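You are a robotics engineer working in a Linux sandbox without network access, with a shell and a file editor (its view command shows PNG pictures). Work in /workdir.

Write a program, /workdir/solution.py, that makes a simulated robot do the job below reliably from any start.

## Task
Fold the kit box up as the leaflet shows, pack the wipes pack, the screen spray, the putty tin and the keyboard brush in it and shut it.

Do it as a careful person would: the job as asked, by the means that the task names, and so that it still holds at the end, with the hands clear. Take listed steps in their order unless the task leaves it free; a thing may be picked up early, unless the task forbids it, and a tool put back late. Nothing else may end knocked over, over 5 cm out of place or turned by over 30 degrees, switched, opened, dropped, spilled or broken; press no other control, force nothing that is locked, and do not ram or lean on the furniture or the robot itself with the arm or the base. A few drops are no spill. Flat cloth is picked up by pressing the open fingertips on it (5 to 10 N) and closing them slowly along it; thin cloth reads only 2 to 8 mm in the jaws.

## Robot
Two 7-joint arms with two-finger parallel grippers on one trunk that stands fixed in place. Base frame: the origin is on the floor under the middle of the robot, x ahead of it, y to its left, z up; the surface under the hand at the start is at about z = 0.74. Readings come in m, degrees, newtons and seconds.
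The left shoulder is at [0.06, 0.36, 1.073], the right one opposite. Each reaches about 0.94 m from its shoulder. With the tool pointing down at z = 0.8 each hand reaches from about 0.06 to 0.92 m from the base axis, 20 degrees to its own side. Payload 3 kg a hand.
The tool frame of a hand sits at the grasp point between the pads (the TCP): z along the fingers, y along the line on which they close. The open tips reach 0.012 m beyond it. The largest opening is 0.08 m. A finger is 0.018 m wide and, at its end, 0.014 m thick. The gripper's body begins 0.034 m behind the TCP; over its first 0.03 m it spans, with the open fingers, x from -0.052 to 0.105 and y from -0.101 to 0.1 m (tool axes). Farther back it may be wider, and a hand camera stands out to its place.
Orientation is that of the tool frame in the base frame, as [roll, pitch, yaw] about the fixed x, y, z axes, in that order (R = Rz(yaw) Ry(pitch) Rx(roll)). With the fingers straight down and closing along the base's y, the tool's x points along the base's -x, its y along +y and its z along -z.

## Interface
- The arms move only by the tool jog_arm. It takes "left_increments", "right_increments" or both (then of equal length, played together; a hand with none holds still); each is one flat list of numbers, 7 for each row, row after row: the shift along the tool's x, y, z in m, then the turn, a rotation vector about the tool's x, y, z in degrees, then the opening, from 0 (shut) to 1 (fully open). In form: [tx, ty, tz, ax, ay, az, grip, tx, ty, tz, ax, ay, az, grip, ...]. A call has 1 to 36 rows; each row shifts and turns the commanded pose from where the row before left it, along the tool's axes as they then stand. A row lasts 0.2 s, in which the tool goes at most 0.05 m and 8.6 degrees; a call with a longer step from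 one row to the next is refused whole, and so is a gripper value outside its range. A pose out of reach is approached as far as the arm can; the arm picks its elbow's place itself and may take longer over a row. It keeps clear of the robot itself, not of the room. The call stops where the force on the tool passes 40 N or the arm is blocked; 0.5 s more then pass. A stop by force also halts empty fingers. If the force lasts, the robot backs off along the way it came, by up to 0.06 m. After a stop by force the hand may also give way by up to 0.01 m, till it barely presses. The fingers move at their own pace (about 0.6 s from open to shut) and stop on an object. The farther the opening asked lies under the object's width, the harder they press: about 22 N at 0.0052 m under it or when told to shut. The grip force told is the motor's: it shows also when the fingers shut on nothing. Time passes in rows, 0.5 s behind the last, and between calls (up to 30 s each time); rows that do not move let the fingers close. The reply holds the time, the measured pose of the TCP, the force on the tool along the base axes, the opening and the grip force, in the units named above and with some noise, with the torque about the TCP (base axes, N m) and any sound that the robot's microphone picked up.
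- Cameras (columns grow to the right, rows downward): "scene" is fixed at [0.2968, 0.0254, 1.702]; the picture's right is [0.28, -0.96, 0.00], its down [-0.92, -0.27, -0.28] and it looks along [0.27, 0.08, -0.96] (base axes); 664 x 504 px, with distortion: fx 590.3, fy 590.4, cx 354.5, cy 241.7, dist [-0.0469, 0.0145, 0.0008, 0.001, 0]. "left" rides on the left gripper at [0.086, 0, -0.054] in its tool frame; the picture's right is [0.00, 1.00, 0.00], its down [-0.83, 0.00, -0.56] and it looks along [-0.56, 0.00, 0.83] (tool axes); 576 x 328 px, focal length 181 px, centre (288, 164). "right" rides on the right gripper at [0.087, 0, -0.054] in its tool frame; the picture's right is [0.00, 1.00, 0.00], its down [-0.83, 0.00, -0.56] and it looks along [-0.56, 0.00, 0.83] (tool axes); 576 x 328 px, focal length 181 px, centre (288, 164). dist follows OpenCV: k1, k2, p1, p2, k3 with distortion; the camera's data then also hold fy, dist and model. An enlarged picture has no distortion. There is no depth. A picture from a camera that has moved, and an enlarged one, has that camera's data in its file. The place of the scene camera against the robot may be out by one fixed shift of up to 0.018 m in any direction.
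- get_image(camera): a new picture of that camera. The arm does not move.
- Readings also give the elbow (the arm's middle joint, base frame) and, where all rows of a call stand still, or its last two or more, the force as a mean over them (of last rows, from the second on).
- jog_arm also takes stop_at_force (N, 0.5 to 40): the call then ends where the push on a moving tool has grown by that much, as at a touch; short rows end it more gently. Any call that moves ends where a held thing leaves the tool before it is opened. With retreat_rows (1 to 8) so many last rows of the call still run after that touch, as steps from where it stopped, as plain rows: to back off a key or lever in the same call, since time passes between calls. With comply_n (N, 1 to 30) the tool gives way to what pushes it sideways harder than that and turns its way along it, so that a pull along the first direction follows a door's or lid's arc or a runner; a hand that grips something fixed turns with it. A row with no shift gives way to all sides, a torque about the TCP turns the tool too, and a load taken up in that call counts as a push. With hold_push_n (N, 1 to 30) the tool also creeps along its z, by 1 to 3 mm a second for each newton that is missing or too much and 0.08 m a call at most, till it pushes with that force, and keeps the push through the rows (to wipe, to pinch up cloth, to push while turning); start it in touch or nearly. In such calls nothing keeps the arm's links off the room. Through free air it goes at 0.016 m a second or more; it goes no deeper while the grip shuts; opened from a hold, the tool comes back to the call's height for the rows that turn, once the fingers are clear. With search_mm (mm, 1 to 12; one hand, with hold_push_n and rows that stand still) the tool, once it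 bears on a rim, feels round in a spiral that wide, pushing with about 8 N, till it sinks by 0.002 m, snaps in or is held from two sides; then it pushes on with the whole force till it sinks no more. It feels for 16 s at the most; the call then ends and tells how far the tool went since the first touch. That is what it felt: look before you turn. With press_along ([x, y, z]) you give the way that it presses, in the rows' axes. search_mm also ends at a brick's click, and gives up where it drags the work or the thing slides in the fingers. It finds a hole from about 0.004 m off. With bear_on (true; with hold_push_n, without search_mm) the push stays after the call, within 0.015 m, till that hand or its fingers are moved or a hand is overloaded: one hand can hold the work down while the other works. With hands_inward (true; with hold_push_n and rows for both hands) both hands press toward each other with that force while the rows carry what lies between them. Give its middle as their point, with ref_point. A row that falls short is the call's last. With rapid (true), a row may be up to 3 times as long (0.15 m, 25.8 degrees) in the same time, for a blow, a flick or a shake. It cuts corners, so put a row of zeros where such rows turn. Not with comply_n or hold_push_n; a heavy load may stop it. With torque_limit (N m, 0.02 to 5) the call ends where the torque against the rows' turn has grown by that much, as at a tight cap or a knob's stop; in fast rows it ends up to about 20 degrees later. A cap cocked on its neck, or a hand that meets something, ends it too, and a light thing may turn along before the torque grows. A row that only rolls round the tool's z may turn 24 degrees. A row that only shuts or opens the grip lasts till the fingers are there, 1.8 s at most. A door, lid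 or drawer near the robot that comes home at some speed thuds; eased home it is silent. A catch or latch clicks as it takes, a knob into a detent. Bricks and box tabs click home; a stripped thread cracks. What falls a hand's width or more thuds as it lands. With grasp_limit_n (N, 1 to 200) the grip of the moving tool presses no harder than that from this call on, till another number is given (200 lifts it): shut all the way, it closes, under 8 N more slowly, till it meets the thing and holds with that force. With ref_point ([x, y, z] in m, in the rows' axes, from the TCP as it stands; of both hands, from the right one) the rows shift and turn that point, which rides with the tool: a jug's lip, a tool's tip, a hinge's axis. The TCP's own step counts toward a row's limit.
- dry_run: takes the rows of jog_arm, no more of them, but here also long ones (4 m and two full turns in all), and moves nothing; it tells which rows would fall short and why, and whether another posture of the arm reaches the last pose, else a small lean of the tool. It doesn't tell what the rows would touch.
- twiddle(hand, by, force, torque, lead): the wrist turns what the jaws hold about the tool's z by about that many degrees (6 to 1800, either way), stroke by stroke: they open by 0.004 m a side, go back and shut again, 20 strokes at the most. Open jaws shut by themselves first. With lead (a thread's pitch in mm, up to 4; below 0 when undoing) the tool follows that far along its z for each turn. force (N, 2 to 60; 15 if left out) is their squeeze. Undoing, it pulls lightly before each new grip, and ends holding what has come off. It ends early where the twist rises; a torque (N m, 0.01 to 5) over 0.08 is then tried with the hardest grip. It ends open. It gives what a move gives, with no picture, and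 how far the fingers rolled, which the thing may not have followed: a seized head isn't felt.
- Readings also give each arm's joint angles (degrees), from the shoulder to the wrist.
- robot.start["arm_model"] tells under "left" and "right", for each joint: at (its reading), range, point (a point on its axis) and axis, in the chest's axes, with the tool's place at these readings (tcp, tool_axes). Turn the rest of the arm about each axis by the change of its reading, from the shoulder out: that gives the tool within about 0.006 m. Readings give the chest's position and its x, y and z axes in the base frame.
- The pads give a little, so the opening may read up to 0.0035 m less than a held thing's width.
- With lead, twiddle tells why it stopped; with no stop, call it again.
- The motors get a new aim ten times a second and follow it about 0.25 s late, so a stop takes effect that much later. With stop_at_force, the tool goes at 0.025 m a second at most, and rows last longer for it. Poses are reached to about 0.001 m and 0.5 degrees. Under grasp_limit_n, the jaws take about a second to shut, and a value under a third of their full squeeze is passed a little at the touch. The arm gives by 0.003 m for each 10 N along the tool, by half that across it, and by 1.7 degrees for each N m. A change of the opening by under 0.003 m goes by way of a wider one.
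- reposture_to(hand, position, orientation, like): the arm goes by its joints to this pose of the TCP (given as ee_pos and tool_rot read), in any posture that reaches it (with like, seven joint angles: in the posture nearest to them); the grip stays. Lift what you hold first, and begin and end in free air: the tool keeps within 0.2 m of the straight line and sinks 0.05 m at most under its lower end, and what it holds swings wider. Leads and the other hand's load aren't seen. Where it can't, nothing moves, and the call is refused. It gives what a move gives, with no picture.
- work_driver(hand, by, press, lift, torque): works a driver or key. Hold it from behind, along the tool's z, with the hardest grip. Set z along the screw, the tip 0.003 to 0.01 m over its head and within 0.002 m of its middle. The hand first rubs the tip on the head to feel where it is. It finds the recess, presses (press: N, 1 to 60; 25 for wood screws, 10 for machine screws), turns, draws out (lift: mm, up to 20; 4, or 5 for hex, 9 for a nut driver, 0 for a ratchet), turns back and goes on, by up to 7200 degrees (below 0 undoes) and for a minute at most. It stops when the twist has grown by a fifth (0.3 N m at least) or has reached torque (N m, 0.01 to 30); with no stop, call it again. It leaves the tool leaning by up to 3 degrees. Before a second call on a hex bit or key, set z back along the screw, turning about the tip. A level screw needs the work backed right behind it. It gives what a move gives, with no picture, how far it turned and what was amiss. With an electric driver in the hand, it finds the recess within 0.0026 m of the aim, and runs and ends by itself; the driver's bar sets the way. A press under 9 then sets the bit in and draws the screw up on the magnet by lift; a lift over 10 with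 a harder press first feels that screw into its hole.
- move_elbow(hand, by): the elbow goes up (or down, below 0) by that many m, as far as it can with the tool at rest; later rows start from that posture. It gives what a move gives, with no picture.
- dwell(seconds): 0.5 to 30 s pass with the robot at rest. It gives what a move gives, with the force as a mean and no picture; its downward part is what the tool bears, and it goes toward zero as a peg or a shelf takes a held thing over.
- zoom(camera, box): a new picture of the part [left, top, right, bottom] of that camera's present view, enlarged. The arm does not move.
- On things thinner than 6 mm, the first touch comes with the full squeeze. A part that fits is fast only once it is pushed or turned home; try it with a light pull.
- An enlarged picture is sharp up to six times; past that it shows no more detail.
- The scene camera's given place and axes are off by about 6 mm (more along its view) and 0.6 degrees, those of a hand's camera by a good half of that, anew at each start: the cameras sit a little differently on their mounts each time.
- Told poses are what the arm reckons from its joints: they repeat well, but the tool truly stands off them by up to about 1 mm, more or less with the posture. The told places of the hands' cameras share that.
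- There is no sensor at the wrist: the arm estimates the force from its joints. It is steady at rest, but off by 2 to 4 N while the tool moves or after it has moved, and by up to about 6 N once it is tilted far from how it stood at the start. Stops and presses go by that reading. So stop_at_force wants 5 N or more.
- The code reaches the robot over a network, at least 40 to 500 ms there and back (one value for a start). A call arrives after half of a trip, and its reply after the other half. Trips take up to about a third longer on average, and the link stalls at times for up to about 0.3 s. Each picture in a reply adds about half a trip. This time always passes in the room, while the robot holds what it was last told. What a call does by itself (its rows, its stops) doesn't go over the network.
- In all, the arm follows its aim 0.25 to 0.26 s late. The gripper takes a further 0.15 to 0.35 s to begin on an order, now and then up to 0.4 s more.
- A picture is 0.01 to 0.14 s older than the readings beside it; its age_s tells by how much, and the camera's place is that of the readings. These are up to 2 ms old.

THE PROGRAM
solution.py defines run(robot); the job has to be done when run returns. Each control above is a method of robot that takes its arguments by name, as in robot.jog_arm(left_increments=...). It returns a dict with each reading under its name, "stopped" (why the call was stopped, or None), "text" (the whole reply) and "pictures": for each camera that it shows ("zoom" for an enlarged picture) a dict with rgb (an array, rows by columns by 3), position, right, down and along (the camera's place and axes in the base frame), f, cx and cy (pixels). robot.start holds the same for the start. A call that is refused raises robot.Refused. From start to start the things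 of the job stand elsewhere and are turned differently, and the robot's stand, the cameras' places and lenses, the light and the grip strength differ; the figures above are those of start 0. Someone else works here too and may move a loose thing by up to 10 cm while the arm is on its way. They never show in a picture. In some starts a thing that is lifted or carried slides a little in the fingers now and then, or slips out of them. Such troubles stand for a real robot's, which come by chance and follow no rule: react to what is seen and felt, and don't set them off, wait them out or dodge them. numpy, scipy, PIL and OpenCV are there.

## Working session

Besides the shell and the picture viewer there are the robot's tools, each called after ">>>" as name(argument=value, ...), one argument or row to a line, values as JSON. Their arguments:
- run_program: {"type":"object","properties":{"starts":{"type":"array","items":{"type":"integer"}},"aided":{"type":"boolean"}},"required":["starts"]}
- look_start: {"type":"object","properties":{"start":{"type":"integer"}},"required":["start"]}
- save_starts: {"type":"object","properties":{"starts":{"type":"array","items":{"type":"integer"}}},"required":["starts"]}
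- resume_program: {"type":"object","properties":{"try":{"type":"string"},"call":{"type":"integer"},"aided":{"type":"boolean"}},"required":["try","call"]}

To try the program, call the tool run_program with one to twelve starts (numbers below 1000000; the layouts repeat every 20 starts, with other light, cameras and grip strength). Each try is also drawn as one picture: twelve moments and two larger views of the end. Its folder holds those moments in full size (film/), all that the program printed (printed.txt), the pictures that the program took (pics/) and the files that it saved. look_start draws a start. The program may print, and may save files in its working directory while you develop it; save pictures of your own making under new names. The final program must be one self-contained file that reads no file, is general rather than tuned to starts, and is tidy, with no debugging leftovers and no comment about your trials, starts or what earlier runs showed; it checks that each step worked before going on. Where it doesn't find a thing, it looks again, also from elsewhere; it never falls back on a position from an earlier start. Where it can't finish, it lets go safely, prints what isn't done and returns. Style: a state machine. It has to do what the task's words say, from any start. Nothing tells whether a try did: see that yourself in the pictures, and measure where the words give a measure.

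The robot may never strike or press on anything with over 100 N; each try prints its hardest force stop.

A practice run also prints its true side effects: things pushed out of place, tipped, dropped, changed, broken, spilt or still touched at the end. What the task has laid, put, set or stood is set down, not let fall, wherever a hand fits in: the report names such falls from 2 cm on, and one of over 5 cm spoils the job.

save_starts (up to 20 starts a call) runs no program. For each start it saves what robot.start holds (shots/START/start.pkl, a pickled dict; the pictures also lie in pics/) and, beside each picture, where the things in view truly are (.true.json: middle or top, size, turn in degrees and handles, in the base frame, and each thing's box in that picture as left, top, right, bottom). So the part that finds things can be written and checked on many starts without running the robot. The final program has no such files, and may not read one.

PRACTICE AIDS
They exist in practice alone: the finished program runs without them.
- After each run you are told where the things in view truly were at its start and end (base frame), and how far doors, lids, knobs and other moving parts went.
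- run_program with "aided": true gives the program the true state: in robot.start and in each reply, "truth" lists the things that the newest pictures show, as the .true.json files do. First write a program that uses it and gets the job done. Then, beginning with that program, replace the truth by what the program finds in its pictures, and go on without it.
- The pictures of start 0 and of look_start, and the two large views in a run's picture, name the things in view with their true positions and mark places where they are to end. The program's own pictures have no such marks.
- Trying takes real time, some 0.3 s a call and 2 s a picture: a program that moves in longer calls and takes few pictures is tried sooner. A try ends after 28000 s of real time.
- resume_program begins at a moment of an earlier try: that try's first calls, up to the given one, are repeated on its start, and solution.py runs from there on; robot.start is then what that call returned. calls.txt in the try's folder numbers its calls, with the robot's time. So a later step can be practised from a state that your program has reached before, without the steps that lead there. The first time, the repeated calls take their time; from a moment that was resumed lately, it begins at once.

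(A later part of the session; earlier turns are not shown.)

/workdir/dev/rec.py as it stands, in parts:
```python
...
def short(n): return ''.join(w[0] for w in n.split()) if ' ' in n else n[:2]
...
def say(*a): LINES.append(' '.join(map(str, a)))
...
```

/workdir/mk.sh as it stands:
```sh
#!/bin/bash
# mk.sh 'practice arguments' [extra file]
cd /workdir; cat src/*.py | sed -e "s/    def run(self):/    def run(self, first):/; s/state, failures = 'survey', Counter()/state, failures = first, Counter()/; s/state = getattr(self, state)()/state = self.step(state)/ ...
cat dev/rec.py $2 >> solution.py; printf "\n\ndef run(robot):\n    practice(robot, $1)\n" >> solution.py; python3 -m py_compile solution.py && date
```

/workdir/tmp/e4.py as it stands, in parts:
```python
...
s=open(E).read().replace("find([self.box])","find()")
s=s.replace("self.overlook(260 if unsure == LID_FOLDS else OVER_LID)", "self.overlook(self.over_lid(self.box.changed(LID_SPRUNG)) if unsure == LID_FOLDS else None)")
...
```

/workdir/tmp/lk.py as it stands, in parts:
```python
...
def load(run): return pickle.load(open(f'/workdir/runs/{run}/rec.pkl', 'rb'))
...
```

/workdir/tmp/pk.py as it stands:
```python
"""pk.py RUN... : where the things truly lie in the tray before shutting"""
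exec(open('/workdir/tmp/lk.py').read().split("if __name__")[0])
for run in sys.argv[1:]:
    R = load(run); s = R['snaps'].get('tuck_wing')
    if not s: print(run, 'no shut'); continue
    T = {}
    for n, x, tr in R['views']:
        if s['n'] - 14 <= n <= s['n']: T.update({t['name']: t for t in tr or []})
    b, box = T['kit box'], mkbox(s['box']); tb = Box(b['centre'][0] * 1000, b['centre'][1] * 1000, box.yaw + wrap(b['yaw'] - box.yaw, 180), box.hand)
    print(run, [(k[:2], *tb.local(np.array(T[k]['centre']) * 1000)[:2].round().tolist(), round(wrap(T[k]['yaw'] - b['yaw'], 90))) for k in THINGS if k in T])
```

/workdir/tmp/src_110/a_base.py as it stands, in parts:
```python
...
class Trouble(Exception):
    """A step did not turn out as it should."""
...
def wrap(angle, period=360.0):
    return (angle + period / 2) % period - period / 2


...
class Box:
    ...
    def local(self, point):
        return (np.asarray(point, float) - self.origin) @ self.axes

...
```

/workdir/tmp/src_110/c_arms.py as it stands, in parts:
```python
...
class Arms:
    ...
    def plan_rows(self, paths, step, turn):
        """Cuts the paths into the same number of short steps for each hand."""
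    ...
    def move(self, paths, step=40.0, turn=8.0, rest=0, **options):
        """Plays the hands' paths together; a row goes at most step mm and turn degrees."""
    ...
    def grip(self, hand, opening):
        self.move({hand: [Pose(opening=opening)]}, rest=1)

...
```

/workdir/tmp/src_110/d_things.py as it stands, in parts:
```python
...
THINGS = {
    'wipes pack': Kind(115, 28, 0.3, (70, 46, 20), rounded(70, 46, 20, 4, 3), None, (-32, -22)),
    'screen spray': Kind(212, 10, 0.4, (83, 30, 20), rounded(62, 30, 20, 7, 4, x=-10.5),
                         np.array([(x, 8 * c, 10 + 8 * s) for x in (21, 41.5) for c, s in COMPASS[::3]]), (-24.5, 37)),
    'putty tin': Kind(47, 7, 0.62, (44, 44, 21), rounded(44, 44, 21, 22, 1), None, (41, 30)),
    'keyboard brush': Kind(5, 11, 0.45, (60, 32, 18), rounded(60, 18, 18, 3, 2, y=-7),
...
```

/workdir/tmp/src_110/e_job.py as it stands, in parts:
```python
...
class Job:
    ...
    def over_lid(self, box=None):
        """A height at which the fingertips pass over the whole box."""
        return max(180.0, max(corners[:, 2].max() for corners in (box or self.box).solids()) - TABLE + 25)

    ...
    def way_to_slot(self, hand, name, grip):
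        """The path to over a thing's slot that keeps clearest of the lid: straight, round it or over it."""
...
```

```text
truly, at the start (base frame, m): kit box middle [0.544, -0.06, 0.741], turned 17.0 degrees; wipes pack middle [0.734, 0.011, 0.75], turned -109.0 degrees; kit box inside top [0.543, -0.058, 0.743], turned 17.0 degrees; screen spray middle [0.721, 0.133, 0.75], turned 156.0 degrees; putty tin middle [0.684, -0.306, 0.75], turned 141.0 degrees; keyboard brush middle [0.746, -0.213, 0.749], turned 121.0 degrees; kit box inner wall middle [0.591, -0.217, 0.741], turned to 0.0 degrees (shut 90.0, open 0.0); kit box wall top middle [0.583, -0.191, 0.741], turned to -0.0 degrees (shut 90.0, open 0.0); kit box left front ear middle [0.476, -0.195, 0.741], turned to -0.0 degrees (shut 90.0, open 0.0); kit box right lid wing middle [0.572, 0.173, 0.741], turned to 0.0 degrees (shut 90.0, open 0.0); kit box right back ear middle [0.612, 0.074, 0.741], turned to 0.0 degrees (shut 90.0, open 0.0); folded teal t-shirt middle [0.564, -0.579, 0.769], turned -89.0 degrees; kit box front wall middle [0.575, -0.164, 0.741], turned to -0.0 degrees (shut 90.0, open 0.0); folded teal t-shirt middle [0.569, -0.572, 0.75], turned -91.0 degrees; kit box lid middle [0.483, 0.144, 0.741], turned to 0.0 degrees (shut 90.0, open 0.0); kit box back wall middle [0.513, 0.044, 0.741], turned to -0.0 degrees (shut 90.0, open 0.0)
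truly, at the end (base frame, m): kit box wall top middle [0.502, -0.216, 0.791], turned to 88.0 degrees (shut 90.0, open 0.0); kit box lid middle [0.513, -0.131, 0.787], turned to 92.1 degrees (shut 90.0, open 0.0); kit box inner wall middle [0.503, -0.212, 0.767], turned to 91.2 degrees (shut 90.0, open 0.0); kit box front wall middle [0.502, -0.219, 0.766], turned to 89.4 degrees (shut 90.0, open 0.0); kit box lid flap middle [0.504, -0.206, 0.764], turned to 97.7 degrees (shut 90.0, open 0.0); kit box left lid wing middle [0.438, -0.124, 0.768], turned to 87.8 degrees (shut 90.0, open 0.0); kit box left side middle [0.434, -0.126, 0.766], turned to 89.5 degrees (shut 90.0, open 0.0); kit box right side middle [0.591, -0.145, 0.766], turned to 89.8 degrees (shut 90.0, open 0.0); kit box back wall middle [0.523, -0.052, 0.766], turned to 90.4 degrees (shut 90.0, open 0.0); box leaflet middle [0.92, -0.046, 0.873], turned -84.0 degrees; folded teal t-shirt middle [0.564, -0.579, 0.769], turned -89.0 degrees; folded teal t-shirt middle [0.569, -0.572, 0.75], turned -91.0 degrees
truly, parts that move: kit box inner wall turns from 90 (shut) to 0 (open) degrees: 0 at the start, 0 to 110.9 on the way, 91.2 at the end; kit box wall top turns from 90 (shut) to 0 (open) degrees: -0 at the start, -0 to 97.2 on the way, 88 at the end; kit box left front ear turns from 90 (shut) to 0 (open) degrees: -0 at the start, -24.2 to 143.4 on the way, 89.6 at the end; kit box right lid wing turns from 90 (shut) to 0 (open) degrees: 0 at the start, 0 to 172 on the way, 92 at the end; kit box right back ear turns from 90 (shut) to 0 (open) degrees: 0 at the start, -52.1 to 169.9 on the way, 89.9 at the end; kit box front wall turns from 90 (shut) to 0 (open) degrees: -0 at the start, -0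 to 90.5 on the way, 89.4 at the end; kit box lid turns from 90 (shut) to 0 (open) degrees: 0 at the start, -2.8 to 92.1 on the way, 92.1 at the end; kit box back wall turns from 90 (shut) to 0 (open) degrees: -0 at the start, -6.3 to 90.5 on the way, 90.4 at the end

su0 pb15 ssw15 fsw53 ffe67 sfw85 rfw102 lfw107 mr128 fbe144 slf163 clf211(gap17) rbw235 pt255 pt267 cp275 pt278 pt290 cp298 pt301 pt313 cp321 pt324 pt336 cp344 tts347 tw359 sl373 cl385

start 114: the program ran to its end; ended at 648 s after 386 calls; force stops 1, the hardest at 40 N; side effects: none; picture: runs/110_start114/film.png
truly, at the start (base frame, m): kit box middle [0.475, 0.051, 0.741], turned 24.0 degrees; wipes pack middle [0.723, 0.116, 0.75], turned -92.0 degrees; kit box inside top [0.474, 0.052, 0.743], turned 24.0 degrees; screen spray middle [0.613, 0.313, 0.75], turned -12.0 degrees; putty tin middle [0.714, -0.045, 0.75], turned 1.0 degrees; keyboard brush middle [0.724, 0.031, 0.749], turned -1.0 degrees; kit box inner wall middle [0.542, -0.099, 0.741], turned to -0.0 degrees (shut 90.0, open 0.0); kit box wall top middle [0.531, -0.074, 0.741], turned to -0.0 degrees (shut 90.0, open 0.0); kit box front wall middle [0.519, -0.049, 0.741], turned to -0.0 degrees (shut 90.0, open 0.0); kit box right front ear middle [0.614, -0.008, 0.741], turned to -0.0 degrees (shut 90.0, open 0.0); kit box right lid wing middle [0.473, 0.286, 0.741], turned to 0.0 degrees (shut 90.0, open 0.0); kit box left front ear middle [0.425, -0.092, 0.741], turned to -0.0 degrees (shut 90.0, open 0.0); kit box lid middle [0.389, 0.245, 0.741], turned to -0.0 degrees (shut 90.0, open 0.0); kit box right back ear middle [0.526, 0.192, 0.741], turned to 0.0 degrees (shut 90.0, open 0.0); kit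 box back wall middle [0.431, 0.15, 0.741], turned to -0.0 degrees (shut 90.0, open 0.0); kit box lid flap middle [0.349, 0.335, 0.741], turned to 0.0 degrees (shut 90.0, open 0.0)
truly, at the end (base frame, m): kit box inside top [0.509, -0.138, 0.743], turned -7.0 degrees; kit box wall top middle [0.499, -0.221, 0.791], turned to 88.3 degrees (shut 90.0, open 0.0); kit box lid middle [0.509, -0.136, 0.787], turned to 92.1 degrees (shut 90.0, open 0.0); kit box inner wall middle [0.5, -0.217, 0.767], turned to 90.8 degrees (shut 90.0, open 0.0); kit box front wall middle [0.499, -0.224, 0.766], turned to 89.4 degrees (shut 90.0, open 0.0); kit box left lid wing middle [0.434, -0.129, 0.768], turned to 87.8 degrees (shut 90.0, open 0.0); kit box left side middle [0.43, -0.131, 0.766], turned to 89.5 degrees (shut 90.0, open 0.0); kit box right side middle [0.587, -0.149, 0.766], turned to 89.5 degrees (shut 90.0, open 0.0); kit box back wall middle [0.518, -0.057, 0.766], turned to 90.4 degrees (shut 90.0, open 0.0); folded teal t-shirt middle [0.564, -0.429, 0.769], turned -89.0 degrees; folded teal t-shirt middle [0.569, -0.423, 0.75], turned -91.0 degrees; box leaflet middle [0.93, 0.058, 0.873], turned -94.0 degrees
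truly, parts that move: kit box inner wall turns from 90 (shut) to 0 (open) degrees: -0 at the start, -0 to 110.1 on the way, 90.8 at the end; kit box wall top turns from 90 (shut) to 0 (open) degrees: -0 at the start, -0 to 96.7 on the way, 88.3 at the end; kit box front wall turns from 90 (shut) to 0 (open) degrees: -0 at the start, -0 to 90.5 on the way, 89.4 at the end; kit box right front ear turns from 90 (shut) to 0 (open) degrees: -0 at the start, -37.2 to 137.7 on the way, 89.6 at the end; kit box right lid wing turns from 90 (shut) to 0 (open) degrees: 0 at the start, -0.1 to 172 on the way, 92 at the end; kit box left front ear turns from 90 (shut) to 0 (open) degrees: -0 at the start, -44 to 135.7 on the way, 89.6 at the end; kit box lid turns from 90 (shut) to 0 (open) degrees: -0 at the start, -2.5 to 92.1 on the way, 92.1 at the end; kit box right back ear turns from 90 (shut) to 0 (open) degrees: 0 at the start, -37.7 to 172 on the way, 90 at the end

su0 pb15 ssw15 fsw53 ffe67 sfw85 rfw102 lfw107 mr122 fbe138 slf158 clf207(gap18) rbw231 pt251 pt263 cp271 pt274 pt286 cp294 pt297 pt309 cp317 pt320 pt332 cp340 tts343 tw356 sl370 cl383

start 115: the program ran to its end; ended at 687 s after 441 calls; force stops 0; side effects: none; picture: runs/110_start115/film.png
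truly, at the start (base frame, m): kit box middle [0.556, -0.095, 0.741], turned 22.0 degrees; wipes pack middle [0.729, 0.03, 0.75], turned -102.0 degrees; kit box inside top [0.556, -0.094, 0.743], turned 22.0 degrees; screen spray middle [0.626, 0.234, 0.75], turned 144.0 degrees; putty tin middle [0.761, -0.228, 0.75], turned -134.0 degrees; keyboard brush middle [0.789, -0.095, 0.749], turned 40.0 degrees; kit box inner wall middle [0.618, -0.247, 0.741], turned to 0.0 degrees (shut 90.0, open 0.0); kit box wall top middle [0.608, -0.222, 0.741], turned to -0.0 degrees (shut 90.0, open 0.0); kit box left front ear middle [0.502, -0.236, 0.741], turned to -0.0 degrees (shut 90.0, open 0.0); kit box front wall middle [0.597, -0.196, 0.741], turned to -0.0 degrees (shut 90.0, open 0.0); folded teal t-shirt middle [0.614, -0.479, 0.769], turned -89.0 degrees; kit box right lid wing middle [0.562, 0.14, 0.741], turned to 0.0 degrees (shut 90.0, open 0.0); kit box lid flap middle [0.439, 0.193, 0.741], turned to 0.0 degrees (shut 90.0, open 0.0); folded teal t-shirt middle [0.619, -0.472, 0.75], turned -91.0 degrees; kit box right front ear middle [0.693, -0.158, 0.741], turned to -0.0 degrees (shut 90.0, open 0.0); kit box lid middle [0.476, 0.101, 0.741], turned to -0.0 degrees (shut 90.0, open 0.0)
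truly, at the end (base frame, m): kit box middle [0.515, -0.184, 0.741], turned -7.0 degrees; kit box inside top [0.515, -0.182, 0.743], turned -7.0 degrees; kit box wall top middle [0.504, -0.264, 0.791], turned to 88.6 degrees (shut 90.0, open 0.0); kit box lid middle [0.515, -0.179, 0.787], turned to 92.1 degrees (shut 90.0, open 0.0); kit box inner wall middle [0.505, -0.26, 0.766], turned to 90.5 degrees (shut 90.0, open 0.0); kit box front wall middle [0.504, -0.267, 0.766], turned to 89.4 degrees (shut 90.0, open 0.0); kit box left lid wing middle [0.44, -0.172, 0.768], turned to 87.8 degrees (shut 90.0, open 0.0); kit box right side middle [0.593, -0.194, 0.766], turned to 89.5 degrees (shut 90.0, open 0.0); kit box left side middle [0.436, -0.173, 0.766], turned to 89.5 degrees (shut 90.0, open 0.0); kit box back wall middle [0.525, -0.1, 0.766], turned to 90.4 degrees (shut 90.0, open 0.0); folded teal t-shirt middle [0.614, -0.479, 0.769], turned -89.0 degrees; folded teal t-shirt middle [0.619, -0.472, 0.75], turned -91.0 degrees; box leaflet middle [0.951, -0.029, 0.873], turned -93.0 degrees
truly, parts that move: kit box inner wall turns from 90 (shut) to 0 (open) degrees: 0 at the start, 0 to 110.3 on the way, 90.5 at the end; kit box wall top turns from 90 (shut) to 0 (open) degrees: -0 at the start, -0 to 97 on the way, 88.6 at the end; kit box left front ear turns from 90 (shut) to 0 (open) degrees: -0 at the start, -39.8 to 137.9 on the way, 89.6 at the end; kit box front wall turns from 90 (shut) to 0 (open) degrees: -0 at the start, -0 to 90.5 on the way, 89.4 at the end; kit box right lid wing turns from 90 (shut) to 0 (open) degrees: 0 at the start, -0.1 to 172 on the way, 92.4 at the end; kit box lid flap turns from 90 (shut) to 0 (open) degrees: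 0 at the start, 0 to 172 on the way, 97.7 at the end; kit box right front ear turns from 90 (shut) to 0 (open) degrees: -0 at the start, -34.1 to 137.3 on the way, 89.6 at the end; kit box lid turns from 90 (shut) to 0 (open) degrees: -0 at the start, -2.8 to 92.1 on the way, 92.1 at the end
pick thing: the putty tin is not in the fingers
TROUBLE pick_thing the putty tin is not in the fingers
su0 pb15 ssw15 fsw75 ffe89 sfw108 rfw124 lfw129 mr146 fbe162 slf182 clf230(gap18) rbw253 pt272 pt284 cp292 pt295 pt311 cp319 pt322! ts336 cp339 pt342 pt354 cp362 pt365 pt388 cp396 tts399 tw412 sl426 cl438

start 116: the program ran to its end; ended at 648 s after 385 calls; force stops 0; side effects: none; picture: runs/110_start116/film.png
truly, at the start (base frame, m): kit box middle [0.497, 0.02, 0.741], turned 6.0 degrees; wipes pack middle [0.663, 0.16, 0.75], turned -61.0 degrees; kit box inside top [0.497, 0.021, 0.743], turned 6.0 degrees; screen spray middle [0.718, 0.34, 0.75], turned -12.0 degrees; putty tin middle [0.688, -0.12, 0.75], turned -137.0 degrees; keyboard brush middle [0.727, 0.009, 0.749], turned -146.0 degrees; kit box lid middle [0.477, 0.231, 0.741], turned to 0.0 degrees (shut 90.0, open 0.0); kit box left lid wing middle [0.384, 0.225, 0.741], turned to 0.0 degrees (shut 90.0, open 0.0); kit box back wall middle [0.487, 0.128, 0.741], turned to -0.0 degrees (shut 90.0, open 0.0); kit box right lid wing middle [0.57, 0.243, 0.741], turned to 0.0 degrees (shut 90.0, open 0.0); kit box lid flap middle [0.467, 0.329, 0.741], turned to 0.0 degrees (shut 90.0, open 0.0); kit box left back ear middle [0.384, 0.117, 0.741], turned to 0.0 degrees (shut 90.0, open 0.0); kit box right back ear middle [0.59, 0.137, 0.741], turned to 0.0 degrees (shut 90.0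, open 0.0); kit box right front ear middle [0.611, -0.08, 0.741], turned to -0.0 degrees (shut 90.0, open 0.0); kit box left side middle [0.394, 0.009, 0.741], turned to -0.0 degrees (shut 90.0, open 0.0); kit box right side middle [0.601, 0.03, 0.741], turned to -0.0 degrees (shut 90.0, open 0.0)
truly, at the end (base frame, m): kit box inside top [0.536, -0.054, 0.743], turned -8.0 degrees; kit box wall top middle [0.525, -0.136, 0.791], turned to 87.9 degrees (shut 90.0, open 0.0); kit box lid middle [0.536, -0.051, 0.787], turned to 92.1 degrees (shut 90.0, open 0.0); kit box inner wall middle [0.525, -0.133, 0.767], turned to 91.2 degrees (shut 90.0, open 0.0); kit box front wall middle [0.525, -0.14, 0.766], turned to 89.4 degrees (shut 90.0, open 0.0); kit box left lid wing middle [0.461, -0.044, 0.768], turned to 87.8 degrees (shut 90.0, open 0.0); kit box left side middle [0.457, -0.046, 0.766], turned to 89.5 degrees (shut 90.0, open 0.0); kit box right side middle [0.614, -0.066, 0.766], turned to 89.5 degrees (shut 90.0, open 0.0); kit box back wall middle [0.547, 0.027, 0.766], turned to 90.4 degrees (shut 90.0, open 0.0); folded teal t-shirt middle [0.564, -0.379, 0.769], turned -89.0 degrees; folded teal t-shirt middle [0.569, -0.373, 0.75], turned -91.0 degrees; box leaflet middle [0.913, 0.167, 0.873], turned -91.0 degrees
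truly, parts that move: kit box lid turns from 90 (shut) to 0 (open) degrees: 0 at the start, -3.3 to 92.1 on the way, 92.1 at the end; kit box left lid wing turns from 90 (shut) to 0 (open) degrees: 0 at the start, 0 to 91.7 on the way, 87.8 at the end; kit box back wall turns from 90 (shut) to 0 (open) degrees: -0 at the start, -7.4 to 90.5 on the way, 90.4 at the end; kit box right lid wing turns from 90 (shut) to 0 (open) degrees: 0 at the start, 0 to 172 on the way, 92.6 at the end; kit box lid flap turns from 90 (shut) to 0 (open) degrees: 0 at the start, 0 to 172 on the way, 98.2 at the end; kit box left back ear turns from 90 (shut) to 0 (open) degrees: 0 at the start, -40.4 to 172 on the way, 89.9 at the end; kit box right back ear turns from 90 (shut) to 0 (open) degrees: 0 at the start, -37.7 to 170.7 on the way, 83 at the end; kit box right front ear turns from 90 (shut) to 0 (open) degrees: -0 at the start, -37.1 to 136.8 on the way, 89.6 at the end

su0 pb15 ssw15 fsw52 ffe66 sfw84 rfw100 lfw105 mr126 fbe142 slf161 clf209(gap16) rbw232 pt251 pt263 cp271 pt274 pt286 cp294 pt297 pt309 cp317 pt320 pt332 cp340 tts343 tw356 sl370 cl382

start 117: the program ran to its end; ended at 708 s after 405 calls; force stops 0; side effects: none; picture: runs/110_start117/film.png
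truly, at the start (base frame, m): kit box middle [0.511, -0.153, 0.741], turned 10.0 degrees; wipes pack middle [0.717, 0.172, 0.75], turned -102.0 degrees; kit box inside top [0.511, -0.152, 0.743], turned 10.0 degrees; screen spray middle [0.767, 0.058, 0.75], turned -106.0 degrees; putty tin middle [0.742, -0.188, 0.75], turned 74.0 degrees; keyboard brush middle [0.698, -0.086, 0.749], turned 112.0 degrees; kit box left front ear middle [0.429, -0.28, 0.741], turned to -0.0 degrees (shut 90.0, open 0.0); kit box front wall middle [0.531, -0.26, 0.741], turned to -0.0 degrees (shut 90.0, open 0.0); kit box wall top middle [0.536, -0.288, 0.741], turned to -0.0 degrees (shut 90.0, open 0.0); kit box inner wall middle [0.541, -0.315, 0.741], turned to 0.0 degrees (shut 90.0, open 0.0); kit box left side middle [0.409, -0.172, 0.741], turned to -0.0 degrees (shut 90.0, open 0.0); kit box right front ear middle [0.633, -0.243, 0.741], turned to -0.0 degrees (shut 90.0, open 0.0); kit box lid flap middle [0.455, 0.153, 0.741], turned to 0.0 degrees (shut 90.0, open 0.0); kit box right lid wing middle [0.564, 0.075, 0.741], turned to 0.0 degrees (shut 90.0, open 0.0); kit box right side middle [0.613, -0.135, 0.741], turned to -0.0 degrees (shut 90.0, open 0.0); kit box left back ear middle [0.39, -0.066, 0.741], turned to 0.0 degrees (shut 90.0, open 0.0)
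truly, at the end (base frame, m): kit box inside top [0.502, -0.157, 0.743], turned -7.0 degrees; kit box wall top middle [0.491, -0.239, 0.791], turned to 89.1 degrees (shut 90.0, open 0.0); kit box lid middle [0.502, -0.154, 0.787], turned to 92.1 degrees (shut 90.0, open 0.0); kit box inner wall middle [0.492, -0.235, 0.766], turned to 90.1 degrees (shut 90.0, open 0.0); kit box front wall middle [0.491, -0.242, 0.766], turned to 89.4 degrees (shut 90.0, open 0.0); kit box left lid wing middle [0.427, -0.147, 0.768], turned to 87.8 degrees (shut 90.0, open 0.0); kit box right side middle [0.58, -0.169, 0.766], turned to 89.5 degrees (shut 90.0, open 0.0); kit box left side middle [0.423, -0.149, 0.766], turned to 89.5 degrees (shut 90.0, open 0.0); kit box back wall middle [0.513, -0.076, 0.766], turned to 90.4 degrees (shut 90.0, open 0.0); folded teal t-shirt middle [0.564, -0.529, 0.769], turned -89.0 degrees; folded teal t-shirt middle [0.569, -0.523, 0.75], turned -91.0 degrees; box leaflet middle [0.937, -0.048, 0.873], turned -89.0 degrees
truly, parts that move: kit box left front ear turns from 90 (shut) to 0 (open) degrees: -0 at the start, -24.6 to 138.7 on the way, 89.6 at the end; kit box front wall turns from 90 (shut) to 0 (open) degrees: -0 at the start, -0 to 90.5 on the way, 89.4 at the end; kit box wall top turns from 90 (shut) to 0 (open) degrees: -0 at the start, -0 to 96.9 on the way, 89.1 at the end; kit box inner wall turns from 90 (shut) to 0 (open) degrees: 0 at the start, 0 to 108.5 on the way, 90.1 at the end; kit box left side turns from 90 (shut) to 0 (open) degrees: -0 at the start, -0.1 to 146.7 on the way, 89.5 at the end; kit box right front ear turns from 90 (shut) to 0 (open) degrees: -0 at the start, -43.1 to 141.5 on the way, 89.6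 at the end; kit box lid flap turns from 90 (shut) to 0 (open) degrees: 0 at the start, 0 to 172 on the way, 97.9 at the end; kit box right lid wing turns from 90 (shut) to 0 (open) degrees: 0 at the start, -0.1 to 172 on the way, 92.5 at the end
pack thing: a move ended early: stopped in row 15 (right hand): the held thing left the tool; the commanded pose is now the measured one
TROUBLE pack_thing a move ended early: stopped in row 15 (right hand): the held thing left the tool; the commanded pose is now the measured one
su0 pb15 ssw15 fsw55 ffe69 sfw87 rfw104 lfw109 mr123 fbe139 slf159 clf208(gap18) rbw231 pt250 pt262 cp270 pt273 pt285 cp293 pt296 pt308 cp316 pt319 pt331! ts334 cp337 pt340 pt352 cp360 tts363 tw376 sl389 cl402

start 118: the program ran to its end; ended at 749 s after 381 calls; force stops 0; side effects: none; picture: runs/110_start118/film.png
truly, at the start (base frame, m): kit box middle [0.449, -0.074, 0.741], turned 22.0 degrees; wipes pack middle [0.732, -0.048, 0.75], turned -117.0 degrees; kit box inside top [0.448, -0.072, 0.743], turned 22.0 degrees; screen spray middle [0.716, 0.177, 0.75], turned 1.0 degrees; putty tin middle [0.653, -0.125, 0.75], turned 5.0 degrees; keyboard brush middle [0.658, 0.069, 0.749], turned -92.0 degrees; kit box inner wall middle [0.511, -0.226, 0.741], turned to 0.0 degrees (shut 90.0, open 0.0); kit box wall top middle [0.501, -0.2, 0.741], turned to -0.0 degrees (shut 90.0, open 0.0); kit box left front ear middle [0.395, -0.215, 0.741], turned to -0.0 degrees (shut 90.0, open 0.0); kit box front wall middle [0.49, -0.174, 0.741], turned to -0.0 degrees (shut 90.0, open 0.0); kit box right lid wing middle [0.454, 0.161, 0.741], turned to 0.0 degrees (shut 90.0, open 0.0); folded teal t-shirt middle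 [0.514, -0.479, 0.769], turned -89.0 degrees; kit box right front ear middle [0.586, -0.136, 0.741], turned to -0.0 degrees (shut 90.0, open 0.0); kit box left side middle [0.353, -0.113, 0.741], turned to -0.0 degrees (shut 90.0, open 0.0); folded teal t-shirt middle [0.519, -0.473, 0.75], turned -91.0 degrees; kit box right back ear middle [0.504, 0.066, 0.741], turned to 0.0 degrees (shut 90.0, open 0.0)
truly, at the end (base frame, m): kit box inside top [0.523, -0.101, 0.743], turned -7.0 degrees; kit box wall top middle [0.513, -0.183, 0.791], turned to 88.8 degrees (shut 90.0, open 0.0); kit box lid middle [0.524, -0.098, 0.787], turned to 92.1 degrees (shut 90.0, open 0.0); kit box inner wall middle [0.514, -0.179, 0.766], turned to 90.3 degrees (shut 90.0, open 0.0); kit box front wall middle [0.513, -0.187, 0.766], turned to 89.4 degrees (shut 90.0, open 0.0); kit box left lid wing middle [0.449, -0.091, 0.768], turned to 87.8 degrees (shut 90.0, open 0.0); kit box left side middle [0.445, -0.093, 0.766], turned to 89.5 degrees (shut 90.0, open 0.0); kit box right side middle [0.602, -0.113, 0.766], turned to 89.5 degrees (shut 90.0, open 0.0); kit box back wall middle [0.534, -0.02, 0.766], turned to 90.4 degrees (shut 90.0, open 0.0); folded teal t-shirt middle [0.514, -0.479, 0.769], turned -89.0 degrees; folded teal t-shirt middle [0.519, -0.473, 0.75], turned -91.0 degrees; box leaflet middle [0.894, -0.011, 0.873], turned -92.0 degrees
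truly, parts that move: kit box inner wall turns from 90 (shut) to 0 (open) degrees: 0 at the start, 0 to 109.9 on the way, 90.3 at the end; kit box wall top turns from 90 (shut) to 0 (open) degrees: -0 at the start, -0 to 97 on the way, 88.8 at the end; kit box left front ear turns from 90 (shut) to 0 (open) degrees: -0 at the start, -41.7 to 138 on the way, 89.6 at the end; kit box front wall turns from 90 (shut) to 0 (open) degrees: -0 at the start, -0 to 90.5 on the way, 89.4 at the end; kit box right lid wing turns from 90 (shut) to 0 (open) degrees: 0 at the start, -0.1 to 172 on the way, 93.2 at the end; kit box right front ear turns from 90 (shut) to 0 (open) degrees: -0 at the start, -34.2 to 138.1 on the way, 89.6 at the end; kit box left side turns from 90 (shut) to 0 (open) degrees: -0 at the start, -0.1 to 151.7 on the way, 89.5 at the end; kit box right back ear turns from 90 (shut) to 0 (open) degrees: 0 at the start, -34.7 to 170.6 on the way, 89.5 at the end

su0 pb15 ssw15 fsw53 ffe67 sfw86 rfw103 lfw108 mr119 fbe135 slf155 clf203(gap17) rbw227 pt246 pt258 cp266 pt269 pt281 cp289 pt292 pt304 cp312 pt315 pt329 cp337 tts340 tw352 sl366 cl378

start 119: the program ran to its end; ended at 679 s after 407 calls; force stops 0; side effects: none; picture: runs/110_start119/film.png
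truly, at the start (base frame, m): kit box middle [0.475, -0.047, 0.741], turned 25.0 degrees; wipes pack middle [0.694, 0.06, 0.75], turned 177.0 degrees; kit box inside top [0.474, -0.046, 0.743], turned 25.0 degrees; screen spray middle [0.661, 0.166, 0.75], turned -56.0 degrees; putty tin middle [0.693, -0.278, 0.75], turned 128.0 degrees; keyboard brush middle [0.682, -0.092, 0.749], turned 72.0 degrees; kit box left front ear middle [0.427, -0.19, 0.741], turned to -0.0 degrees (shut 90.0, open 0.0); kit box inner wall middle [0.544, -0.196, 0.741], turned to 0.0 degrees (shut 90.0, open 0.0); kit box wall top middle [0.532, -0.171, 0.741], turned to -0.0 degrees (shut 90.0, open 0.0); kit box front wall middle [0.521, -0.146, 0.741], turned to -0.0 degrees (shut 90.0, open 0.0); kit box left side middle [0.381, -0.091, 0.741], turned to -0.0 degrees (shut 90.0, open 0.0); folded teal t-shirt middle [0.514, -0.529, 0.769], turned -89.0 degrees; kit box right front ear middle [0.615, -0.104, 0.741], turned to -0.0 degrees (shut 90.0, open 0.0); folded teal t-shirt middle [0.519, -0.523, 0.75], turned -91.0 degrees; kit box right back ear middle [0.524, 0.095, 0.741], turned to 0.0 degrees (shut 90.0, open 0.0); kit box right lid wing middle [0.47, 0.188, 0.741], turned to 0.0 degrees (shut 90.0, open 0.0)
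truly, at the end (base frame, m): kit box inside top [0.509, -0.131, 0.743], turned -7.0 degrees; kit box wall top middle [0.499, -0.214, 0.791], turned to 88.9 degrees (shut 90.0, open 0.0); kit box lid middle [0.509, -0.128, 0.787], turned to 92.1 degrees (shut 90.0, open 0.0); kit box inner wall middle [0.5, -0.21, 0.766], turned to 90.3 degrees (shut 90.0, open 0.0); kit box front wall middle [0.499, -0.217, 0.766], turned to 89.4 degrees (shut 90.0, open 0.0); kit box lid flap middle [0.5, -0.203, 0.764], turned to 97.9 degrees (shut 90.0, open 0.0); kit box left lid wing middle [0.434, -0.122, 0.768], turned to 87.8 degrees (shut 90.0, open 0.0); kit box right side middle [0.587, -0.142, 0.766], turned to 89.5 degrees (shut 90.0, open 0.0); kit box left side middle [0.43, -0.124, 0.766], turned to 89.5 degrees (shut 90.0, open 0.0); kit box back wall middle [0.518, -0.05, 0.766], turned to 90.4 degrees (shut 90.0, open 0.0); box leaflet middle [0.865, -0.019, 0.873], turned -88.0 degrees; folded teal t-shirt middle [0.514, -0.529, 0.769], turned -89.0 degrees; folded teal t-shirt middle [0.519, -0.523, 0.75], turned -91.0 degrees
truly, parts that move: kit box left front ear turns from 90 (shut) to 0 (open) degrees: -0 at the start, -35.8 to 138.9 on the way, 89.6 at the end; kit box inner wall turns from 90 (shut) to 0 (open) degrees: 0 at the start, 0 to 108.9 on the way, 90.3 at the end; kit box wall top turns from 90 (shut) to 0 (open) degrees: -0 at the start, -0 to 98 on the way, 88.9 at the end; kit box front wall turns from 90 (shut) to 0 (open) degrees: -0 at the start, -0 to 90.5 on the way, 89.4 at the end; kit box left side turns from 90 (shut) to 0 (open) degrees: -0 at the start, -0 to 150.2 on the way, 89.5 at the end; kit box right front ear turns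 from 90 (shut) to 0 (open) degrees: -0 at the start, -39.6 to 142.7 on the way, 89.6 at the end; kit box right back ear turns from 90 (shut) to 0 (open) degrees: 0 at the start, -40.1 to 169.9 on the way, 84.1 at the end; kit box right lid wing turns from 90 (shut) to 0 (open) degrees: 0 at the start, 0 to 172 on the way, 92.1 at the end

su0 pb15 ssw15 fsw72 ffe86 sfw105 rfw121 lfw126 mr143 fbe159 slf178 clf227(gap18) rbw250 pt269 pt281 cp289 pt292 pt304 cp312 pt315 pt331 cp339 pt342 pt354 cp362 tts365 tw377 sl391 cl404

start 120: the program ran to its end; ended at 639 s after 384 calls; force stops 0; side effects: none; picture: runs/110_start120/film.png
truly, at the start (base frame, m): kit box middle [0.513, 0.023, 0.741], turned 28.0 degrees; wipes pack middle [0.713, 0.143, 0.75], turned -73.0 degrees; kit box inside top [0.512, 0.024, 0.743], turned 28.0 degrees; screen spray middle [0.709, 0.276, 0.75], turned -50.0 degrees; putty tin middle [0.733, -0.043, 0.75], turned 69.0 degrees; keyboard brush middle [0.739, 0.05, 0.749], turned -169.0 degrees; kit box inner wall middle [0.591, -0.122, 0.741], turned to 0.0 degrees (shut 90.0, open 0.0); kit box wall top middle [0.578, -0.098, 0.741], turned to -0.0 degrees (shut 90.0, open 0.0); kit box front wall middle [0.564, -0.073, 0.741], turned to -0.0 degrees (shut 90.0, open 0.0); kit box left front ear middle [0.474, -0.123, 0.741], turned to -0.0 degrees (shut 90.0, open 0.0); folded teal t-shirt middle [0.564, -0.429, 0.769], turned -89.0 degrees; folded teal t-shirt middle [0.569, -0.422, 0.75], turned -91.0 degrees; kit box right front ear middle [0.656, -0.025, 0.741], turned to -0.0 degrees (shut 90.0, open 0.0); kit box right lid wing middle [0.493, 0.257, 0.741], turned to 0.0 degrees (shut 90.0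, open 0.0); kit box lid flap middle [0.365, 0.297, 0.741], turned to 0.0 degrees (shut 90.0, open 0.0); kit box lid middle [0.412, 0.21, 0.741], turned to -0.0 degrees (shut 90.0, open 0.0)
truly, at the end (base frame, m): kit box inside top [0.533, -0.059, 0.743], turned -7.0 degrees; kit box wall top middle [0.523, -0.141, 0.791], turned to 89.0 degrees (shut 90.0, open 0.0); kit box lid middle [0.533, -0.056, 0.787], turned to 92.1 degrees (shut 90.0, open 0.0); kit box inner wall middle [0.523, -0.137, 0.766], turned to 90.2 degrees (shut 90.0, open 0.0); kit box front wall middle [0.523, -0.144, 0.766], turned to 89.4 degrees (shut 90.0, open 0.0); kit box left lid wing middle [0.458, -0.049, 0.768], turned to 87.8 degrees (shut 90.0, open 0.0); kit box right lid wing middle [0.606, -0.067, 0.768], turned to 92.0 degrees (shut 90.0, open 0.0); kit box left side middle [0.454, -0.051, 0.766], turned to 89.5 degrees (shut 90.0, open 0.0); kit box right side middle [0.611, -0.07, 0.766], turned to 89.5 degrees (shut 90.0, open 0.0); kit box back wall middle [0.543, 0.023, 0.766], turned to 90.3 degrees (shut 90.0, open 0.0); folded teal t-shirt middle [0.564, -0.429, 0.769], turned -89.0 degrees; folded teal t-shirt middle [0.569, -0.422, 0.75], turned -91.0 degrees; box leaflet middle [0.899, 0.03, 0.873], turned -91.0 degrees
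truly, parts that move: kit box inner wall turns from 90 (shut) to 0 (open) degrees: 0 at the start, 0 to 109.6 on the way, 90.2 at the end; kit box wall top turns from 90 (shut) to 0 (open) degrees: -0 at the start, -0 to 96.9 on the way, 89 at the end; kit box front wall turns from 90 (shut) to 0 (open) degrees: -0 at the start, -0 to 90.5 on the way, 89.4 at the end; kit box left front ear turns from 90 (shut) to 0 (open) degrees: -0 at the start, -23.8 to 137 on the way, 89.6 at the end; kit box right front ear turns from 90 (shut) to 0 (open) degrees: -0 at the start, -49.6 to 138.3 on the way, 89.6 at the end; kit box right lid wing turns from 90 (shut) to 0 (open) degrees: 0 at the start, -0.1 to 172 on the way, 92 at the end; kit box lid flap turns from 90 (shut) to 0 (open) degrees: 0 at the start, 0 to 172 on the way, 97.8 at the end; kit box lid turns from 90 (shut) to 0 (open) degrees: -0 at the start, -3.3 to 92.1 on the way, 92.1 at the end

su0 pb15 ssw15 fsw55 ffe69 sfw87 rfw104 lfw109 mr122 fbe138 slf158 clf205(gap17) rbw230 pt249 pt261 cp269 pt272 pt284 cp292 pt295 pt307 cp315 pt318 pt330 cp338 tts341 tw354 sl368 cl381

start 121: the program ran to its end; ended at 713 s after 408 calls; force stops 0; side effects: none; picture: runs/110_start121/film.png
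truly, at the start (base frame, m): kit box middle [0.563, 0.041, 0.741], turned -6.0 degrees; wipes pack middle [0.794, 0.116, 0.75], turned 81.0 degrees; kit box inside top [0.563, 0.043, 0.743], turned -6.0 degrees; screen spray middle [0.781, 0.29, 0.75], turned 24.0 degrees; putty tin middle [0.743, -0.104, 0.75], turned -140.0 degrees; keyboard brush middle [0.803, -0.006, 0.749], turned -148.0 degrees; kit box inner wall middle [0.546, -0.122, 0.741], turned to 0.0 degrees (shut 90.0, open 0.0); kit box wall top middle [0.549, -0.095, 0.741], turned to -0.0 degrees (shut 90.0, open 0.0); folded teal t-shirt middle [0.614, -0.379, 0.769], turned -89.0 degrees; kit box front wall middle [0.552, -0.067, 0.741], turned to -0.0 degrees (shut 90.0, open 0.0); kit box right front ear middle [0.655, -0.079, 0.741], turned to -0.0 degrees (shut 90.0, open 0.0); folded teal t-shirt middle [0.619, -0.372, 0.75], turned -91.0 degrees; kit box left front ear middle [0.449, -0.057, 0.741], turned to -0.0 degrees (shut 90.0, open 0.0); kit box lid middle [0.586, 0.252, 0.741], turned to 0.0 degrees (shut 90.0, open 0.0); kit box left lid wing middle [0.493, 0.265, 0.741], turned to 0.0 degrees (shut 90.0, open 0.0); kit box back wall middle [0.575, 0.149, 0.741], turned to -0.0 degrees (shut 90.0, open 0.0)
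truly, at the end (base frame, m): kit box inside top [0.547, -0.073, 0.743], turned -3.0 degrees; kit box wall top middle [0.543, -0.155, 0.791], turned to 89.3 degrees (shut 90.0, open 0.0); kit box lid middle [0.547, -0.07, 0.787], turned to 92.1 degrees (shut 90.0, open 0.0); kit box inner wall middle [0.543, -0.151, 0.766], turned to 89.8 degrees (shut 90.0, open 0.0); kit box front wall middle [0.543, -0.159, 0.766], turned to 89.4 degrees (shut 90.0, open 0.0); kit box left lid wing middle [0.472, -0.068, 0.768], turned to 87.8 degrees (shut 90.0, open 0.0); kit box left side middle [0.468, -0.07, 0.766], turned to 89.5 degrees (shut 90.0, open 0.0); kit box right side middle [0.626, -0.079, 0.766], turned to 89.5 degrees (shut 90.0, open 0.0); kit box back wall middle [0.552, 0.009, 0.766], turned to 90.3 degrees (shut 90.0, open 0.0); folded teal t-shirt middle [0.614, -0.379, 0.769], turned -89.0 degrees; folded teal t-shirt middle [0.619, -0.372, 0.75], turned -91.0 degrees; box leaflet middle [0.973, 0.09, 0.873], turned -83.0 degrees
truly, parts that move: kit box inner wall turns from 90 (shut) to 0 (open) degrees: 0 at the start, 0 to 109.1 on the way, 89.8 at the end; kit box wall top turns from 90 (shut) to 0 (open) degrees: -0 at the start, -0 to 96 on the way, 89.3 at the end; kit box front wall turns from 90 (shut) to 0 (open) degrees: -0 at the start, -0 to 90.6 on the way, 89.4 at the end; kit box right front ear turns from 90 (shut) to 0 (open) degrees: -0 at the start, -56.3 to 139.8 on the way, 89.6 at the end; kit box left front ear turns from 90 (shut) to 0 (open) degrees: -0 at the start, -3.1 to 140.4 on the way, 89.6 at the end; kit box lid turns from 90 (shut) to 0 (open) degrees: 0 at the start, -3.4 to 92.1 on the way, 92.1 at the end; kit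 box left lid wing turns from 90 (shut) to 0 (open) degrees: 0 at the start, -0.1 to 90.8 on the way, 87.8 at the end; kit box back wall turns from 90 (shut) to 0 (open) degrees: -0 at the start, -4.1 to 90.5 on the way, 90.3 at the end

su0 pb15 ssw15 fsw54 ffe68 sfw88 rfw105 lfw110 mr129 fbe145 slf164 clf215(gap17) rbw239 pt259 pt284 cp292 pt295 pt307 cp315 pt318 pt330 cp338 pt341 pt365 cp373 tts376 tw377 sl392 cl405
```

```bash
cd /workdir && python3 tmp/pk.py $(cd runs; ls -d 110_start*) | cut -c1-200; grep -E "force on the tool passed" runs/110_start114/log.txt | cut -c1-150; sed -n '/== check_packing #319/,/== take_stock/p' runs/110_start115/log.txt | cut -c1-210
```

```text
110_start110 [('wi', -31.0, -25.0, 0), ('sc', -25.0, 36.0, 0), ('pu', 43.0, 29.0, -3), ('ke', 35.0, -29.0, 1)]
110_start111 [('wi', -34.0, -21.0, -1), ('sc', -28.0, 38.0, -1), ('pu', 41.0, 31.0, 32), ('ke', 33.0, -28.0, 0)]
110_start112 [('wi', -34.0, -22.0, 0), ('sc', -27.0, 37.0, 1), ('pu', 41.0, 30.0, 14), ('ke', 33.0, -28.0, 0)]
110_start113 [('wi', -33.0, -24.0, -1), ('sc', -26.0, 36.0, 0), ('pu', 44.0, 30.0, 36), ('ke', 35.0, -28.0, 0)]
110_start114 [('wi', -30.0, -25.0, -1), ('sc', -25.0, 35.0, 0), ('pu', 42.0, 29.0, -28), ('ke', 35.0, -30.0, 0)]
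110_start115 [('wi', -33.0, -23.0, 0), ('sc', -24.0, 36.0, 1), ('pu', 40.0, 32.0, 38), ('ke', 32.0, -28.0, 0)]
110_start116 [('wi', -36.0, -22.0, 0), ('sc', -29.0, 38.0, -1), ('pu', 43.0, 30.0, 28), ('ke', 30.0, -30.0, 0)]
110_start117 [('wi', -30.0, -23.0, 0), ('sc', -24.0, 37.0, 0), ('pu', 41.0, 31.0, -30), ('ke', 38.0, -29.0, 0)]
110_start118 [('wi', -33.0, -21.0, 0), ('sc', -27.0, 36.0, -1), ('pu', 42.0, 29.0, -9), ('ke', 35.0, -29.0, 1)]
110_start119 [('wi', -31.0, -20.0, 0), ('sc', -24.0, 39.0, 1), ('pu', 41.0, 32.0, 24), ('ke', 35.0, -28.0, 0)]
110_start120 [('wi', -32.0, -23.0, 1), ('sc', -25.0, 37.0, 1), ('pu', 40.0, 32.0, -35), ('ke', 33.0, -29.0, 0)]
110_start121 [('wi', -33.0, -22.0, 0), ('sc', -27.0, 39.0, -1), ('pu', 43.0, 31.0, 25), ('ke', 33.0, -27.0, 0)]
   ! 227 ['stopped in row 3 (right hand): the force on the tool passed its limit at 40 N (the readings are from after the stop); the commanded pose is
== check_packing #319-322 t=512 gap 166('block', 'block') fmax 2 sw[60, 53]
  things #325 wp[-30. -24.]e[ 0. -1.] ss[-23.  35.]e[ 1. -1.] pt[248. -51.]e[3. 0.] kb[276.  82.]e[1. 1.]
  things #329 pt[248. -51.]e[ 3. -0.] kb[276.  83.]e[0. 2.]
TROUBLE pick_thing the putty tin is not in the fingers
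 at #334 t=529 F[248 -52 37][1 -2 -1]w0 D[-76 651 241][-0 0 1]w80 ba=33 fbe=89 fw=89 fw=92 fr=89 in=91 ri=88 box[0.3 0.8 1. ] tilt0
== pick_thing #322-334 t=529 gap 565('bar', 'block') fmax 2 sw[63, 48]
  look #339 sh0.92/406 at 515,-181,1 err[-0.1 -1.2] 1.0 ba=32/33 fl=95/98 fbe=95 fw=91/92 nbe=91 nw=47/46
== take_stock #336-339 t=535 gap 165('block', 'block') fmax 2 sw[60, 52]
```

```bash
cd /workdir && python3 - <<'EOF'
import pickle, numpy as np
R = pickle.load(open('/workdir/runs/110_start115/rec.pkl', 'rb'))
for i, (n, kw, rep) in enumerate(R['calls'], 1):
    if 328 <= i <= 337:
        t = [t for t in rep.get('truth') or [] if t['name'] == 'putty tin']
        print(i, n, np.round(rep.get('right_ee_pos', [0]), 4), rep.get('right_width'), rep.get('right_grasp_force'), [(x['centre'], x['yaw'], x['tilt']) for x in t], rep.get('stopped'), [l for l in rep['text'].split('\n') if 'heard' in l])
EOF
python3 tmp/cl.py 110_start114 224 230 | cut -c1-220; python3 tmp/cl.py 110_start121 264 277 | cut -c1-100; grep things runs/110_start121/log.txt | sed -n 3,8p
```

```text
328 jog_arm [ 0.764  -0.2276  0.8149] 0.08 0.0 [([0.761, -0.228, 0.75], -134.0, 0)] None []
329 get_image [0] None None [([0.761, -0.228, 0.75], -134.0, 0)] None []
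330 jog_arm [ 0.7644 -0.2288  0.7784] 0.08 0.1 [([0.707, -0.169, 0.75], -128.0, 0)] None []
331 jog_arm [ 0.7641 -0.2286  0.7582] 0.08 0.1 [([0.7, -0.162, 0.75], -128.0, 0)] None []
332 jog_arm [ 0.7641 -0.2285  0.7583] 0.051 0.1 [([0.7, -0.162, 0.75], -128.0, 0)] None []
333 jog_arm [ 0.7641 -0.2285  0.7583] 0.0 22.2 [([0.7, -0.162, 0.75], -128.0, 0)] None []
334 jog_arm [ 0.7637 -0.2288  0.7766] 0.0 22.1 [([0.7, -0.162, 0.75], -128.0, 0)] None []
335 jog_arm [ 0.7636 -0.2287  0.7764] 0.0 22.3 [([0.7, -0.162, 0.75], -128.0, 0)] None []
336 jog_arm [ 0.764  -0.2291  0.9408] 0.0 21.9 [([0.7, -0.162, 0.75], -128.0, 0)] None []
337 jog_arm [ 0.5162 -0.2517  0.932 ] 0.08 0.0 [([0.7, -0.162, 0.75], -128.0, 0)] None []
224 jog3 F[5.5 149.8 14.7][7 -3 24]w60 D[0.6 349.3 15.4][-2 1 2]w40 box=[0 2 2] fbe=90 fla=19 flw=92 fs=89 inn=95 nbe=90 nlw=46 ns=89 tilt=0
225 jog36 F[5.1 149.1 14.9][5 -4 24]w60 D[1.3 271.7 19.1][-4 5 12]w40 box=[0 1 2] fbe=90 fla=172 flw=92 fs=89 inn=95 nbe=90 nlw=46 ns=89 tilt=0
226 jog11 F[5 149.2 14.9][5 -6 24]w60 D[0.2 336.8 71.9][-1 -2 -0]w40 box=[0 1 2] fbe=90 fla=98 flw=92 fs=89 inn=95 nbe=90 nlw=46 ns=89 tilt=0
227 jog4 F[3.8 149.2 15.1][-1 0 2]w60 D[0.6 336.9 71.5][-1 -1 0]w40 box=[-1 2 2] fbe=90 fla=98 flw=92 fs=89 inn=95 nbe=90 nlw=46 ns=89 tilt=0
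228 jog2 F[-0.2 150.8 22.8][-0 1 -1]w60 D[0.5 336.9 71.5][-1 -1 0]w40 box=[-1 2 1] fbe=90 fla=98 flw=92 fs=89 inn=95 nbe=90 nlw=46 ns=89 tilt=0
229 jog5 F[-0.6 150.5 111.9][-0 0 -2]w60 D[-0 337.1 121.6][-1 -0 -0]w40 box=[-1 2 1] fbe=90 fla=98 flw=92 fs=89 nbe=90 nlw=46 ns=89 rim=84 tilt=0
264 jog13 F[-90.2 -402.6 240.5][0 0 1]w80 D[236.9 204.3 190.3][-0 1 -1]w0 bac=24 box=[1 -1 1] fbe=88
265 jog5 F[-90.3 -402.9 240.5][0 1 1]w80 D[237.4 205.4 57.6][-1 0 -0]w0 bac=24 box=[1 -1 1] fbe=88 f
266 jog3 F[-90.1 -402.7 240.5][1 1 1]w80 D[237.4 205.6 37.1][-0 0 -1]w0
267 jog3 F[-90.1 -402.7 240.5][1 0 1]w80 D[237.4 206.1 34.6][0 -0 -1]w0
268 jog3 F[-90.2 -402.7 240.6][1 0 1]w80 D[237.7 206.3 33.1][-0 0 3]w0
269 jog2 F[-90.2 -402.7 240.6][1 0 1]w80 D[237.7 206.3 33.1][-0 0 3]w0
270 jog2 F[-90.3 -402.8 240.6][1 0 0]w80 D[238 206.3 33.1][-1 0 5]w0
271 jog7 F[-90.2 -402.7 240.5][1 0 1]w80 D[204.9 214.3 33 ][1 -1 4]w0 bac=24 box=[1 -1 1] fbe=88 fla
272 jog4 F[-90 -402.6 240.5][1 -0 0]w80 D[204.1 215.1 102.4][-1 1 -2]w0
273 jog3 F[-89.9 -402.6 240.4][0 -0 0]w80 D[117.1 237.9 102.6][-1 1 -1]w80
277 jog16 F[-90.2 -402.7 240.5][1 0 -0]w80 D[208.3 211.6 192.6][0 0 -1]w80 bac=24 box=[1 -1 1] fbe=8
  things #262 wp[238. 205.]e[ 1. -0.] ss[217. 380.]e[1. 1.] pt[200. -18.]e[-0.  0.] kb[256.  81.]e[ 1. -3.]
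  things #276 wp[208. 211.]e[ 4. -3.] pt[200. -18.]e[-0. -0.] kb[258.  84.]e[ 3. -0.]
  things #279 wp[204. 215.]e[0. 1.] pt[200. -21.]e[-1. -3.] kb[255.  81.]e[ 1. -2.]
  things #295 wp[-34. -23.]e[-2.  0.] pt[200. -17.]e[0. 1.] kb[256.  81.]e[ 2. -2.]
  things #298 wp[-33. -22.]e[-2.  0.] ss[217. 380.]e[1. 1.] pt[200. -18.]e[-0.  0.] kb[256.  81.]e[ 2. -3.]
  things #302 ss[217. 379.]e[0. 1.] kb[254.  78.]e[-1. -6.]
```

```bash
cd /workdir && cat > tmp/x3.py <<'EOF'


class Drop(DevJob):
    SALT = 0
    def pack_thing(s):
        arms, hand, (name, grip) = s.arms, s.load.hand, s.held
        if not hasattr(s, 'rng'):
            s.rng = np.random.default_rng(int(abs(sum(s.robot.start['left_ee_pos']) * 1e4)) + s.SALT)
            s.drop = {list(THINGS)[i] for i in s.rng.choice(4, 2, replace=False)}
        if name not in s.drop: return super().pack_thing()
        s.drop.remove(name); s.load = s.load._replace(lift=s.over_lid())
        poses = arms.plan_rows({hand: s.way_to_slot(hand, name, grip)}, 25, 8)[hand][1:]
        inside = [i for i, p in enumerate(poses) if (abs(s.box.local(p.p)[:2]) < (100, 100)).all()]
        i = int(s.rng.choice(inside)); w = THINGS[name].size[1] + 3
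        arms.carrying = False
        arms.move({hand: poses[:i] + [p._replace(opening=w) for p in poses[i:i + 2]]}, step=25.1, rest=2)
        arms.grip(hand, 0); s.robot.get_image(camera=hand)
        t = [t for t in s.robot.truth if t['name'] == name]
        say('TROUBLE-DROP', short(name), s.box.local(poses[i].p).round(), *[(s.box.local(np.array(x['centre']) * 1000).round(), round(wrap(x['yaw'] - s.box.yaw, 180)), x['tilt']) for x in t])
        raise Trouble('dropped')
EOF
./mk.sh "tries=14, cls=Drop, stop='turn_to_shut'" tmp/x3.py
```

```text
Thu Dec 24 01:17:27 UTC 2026
```

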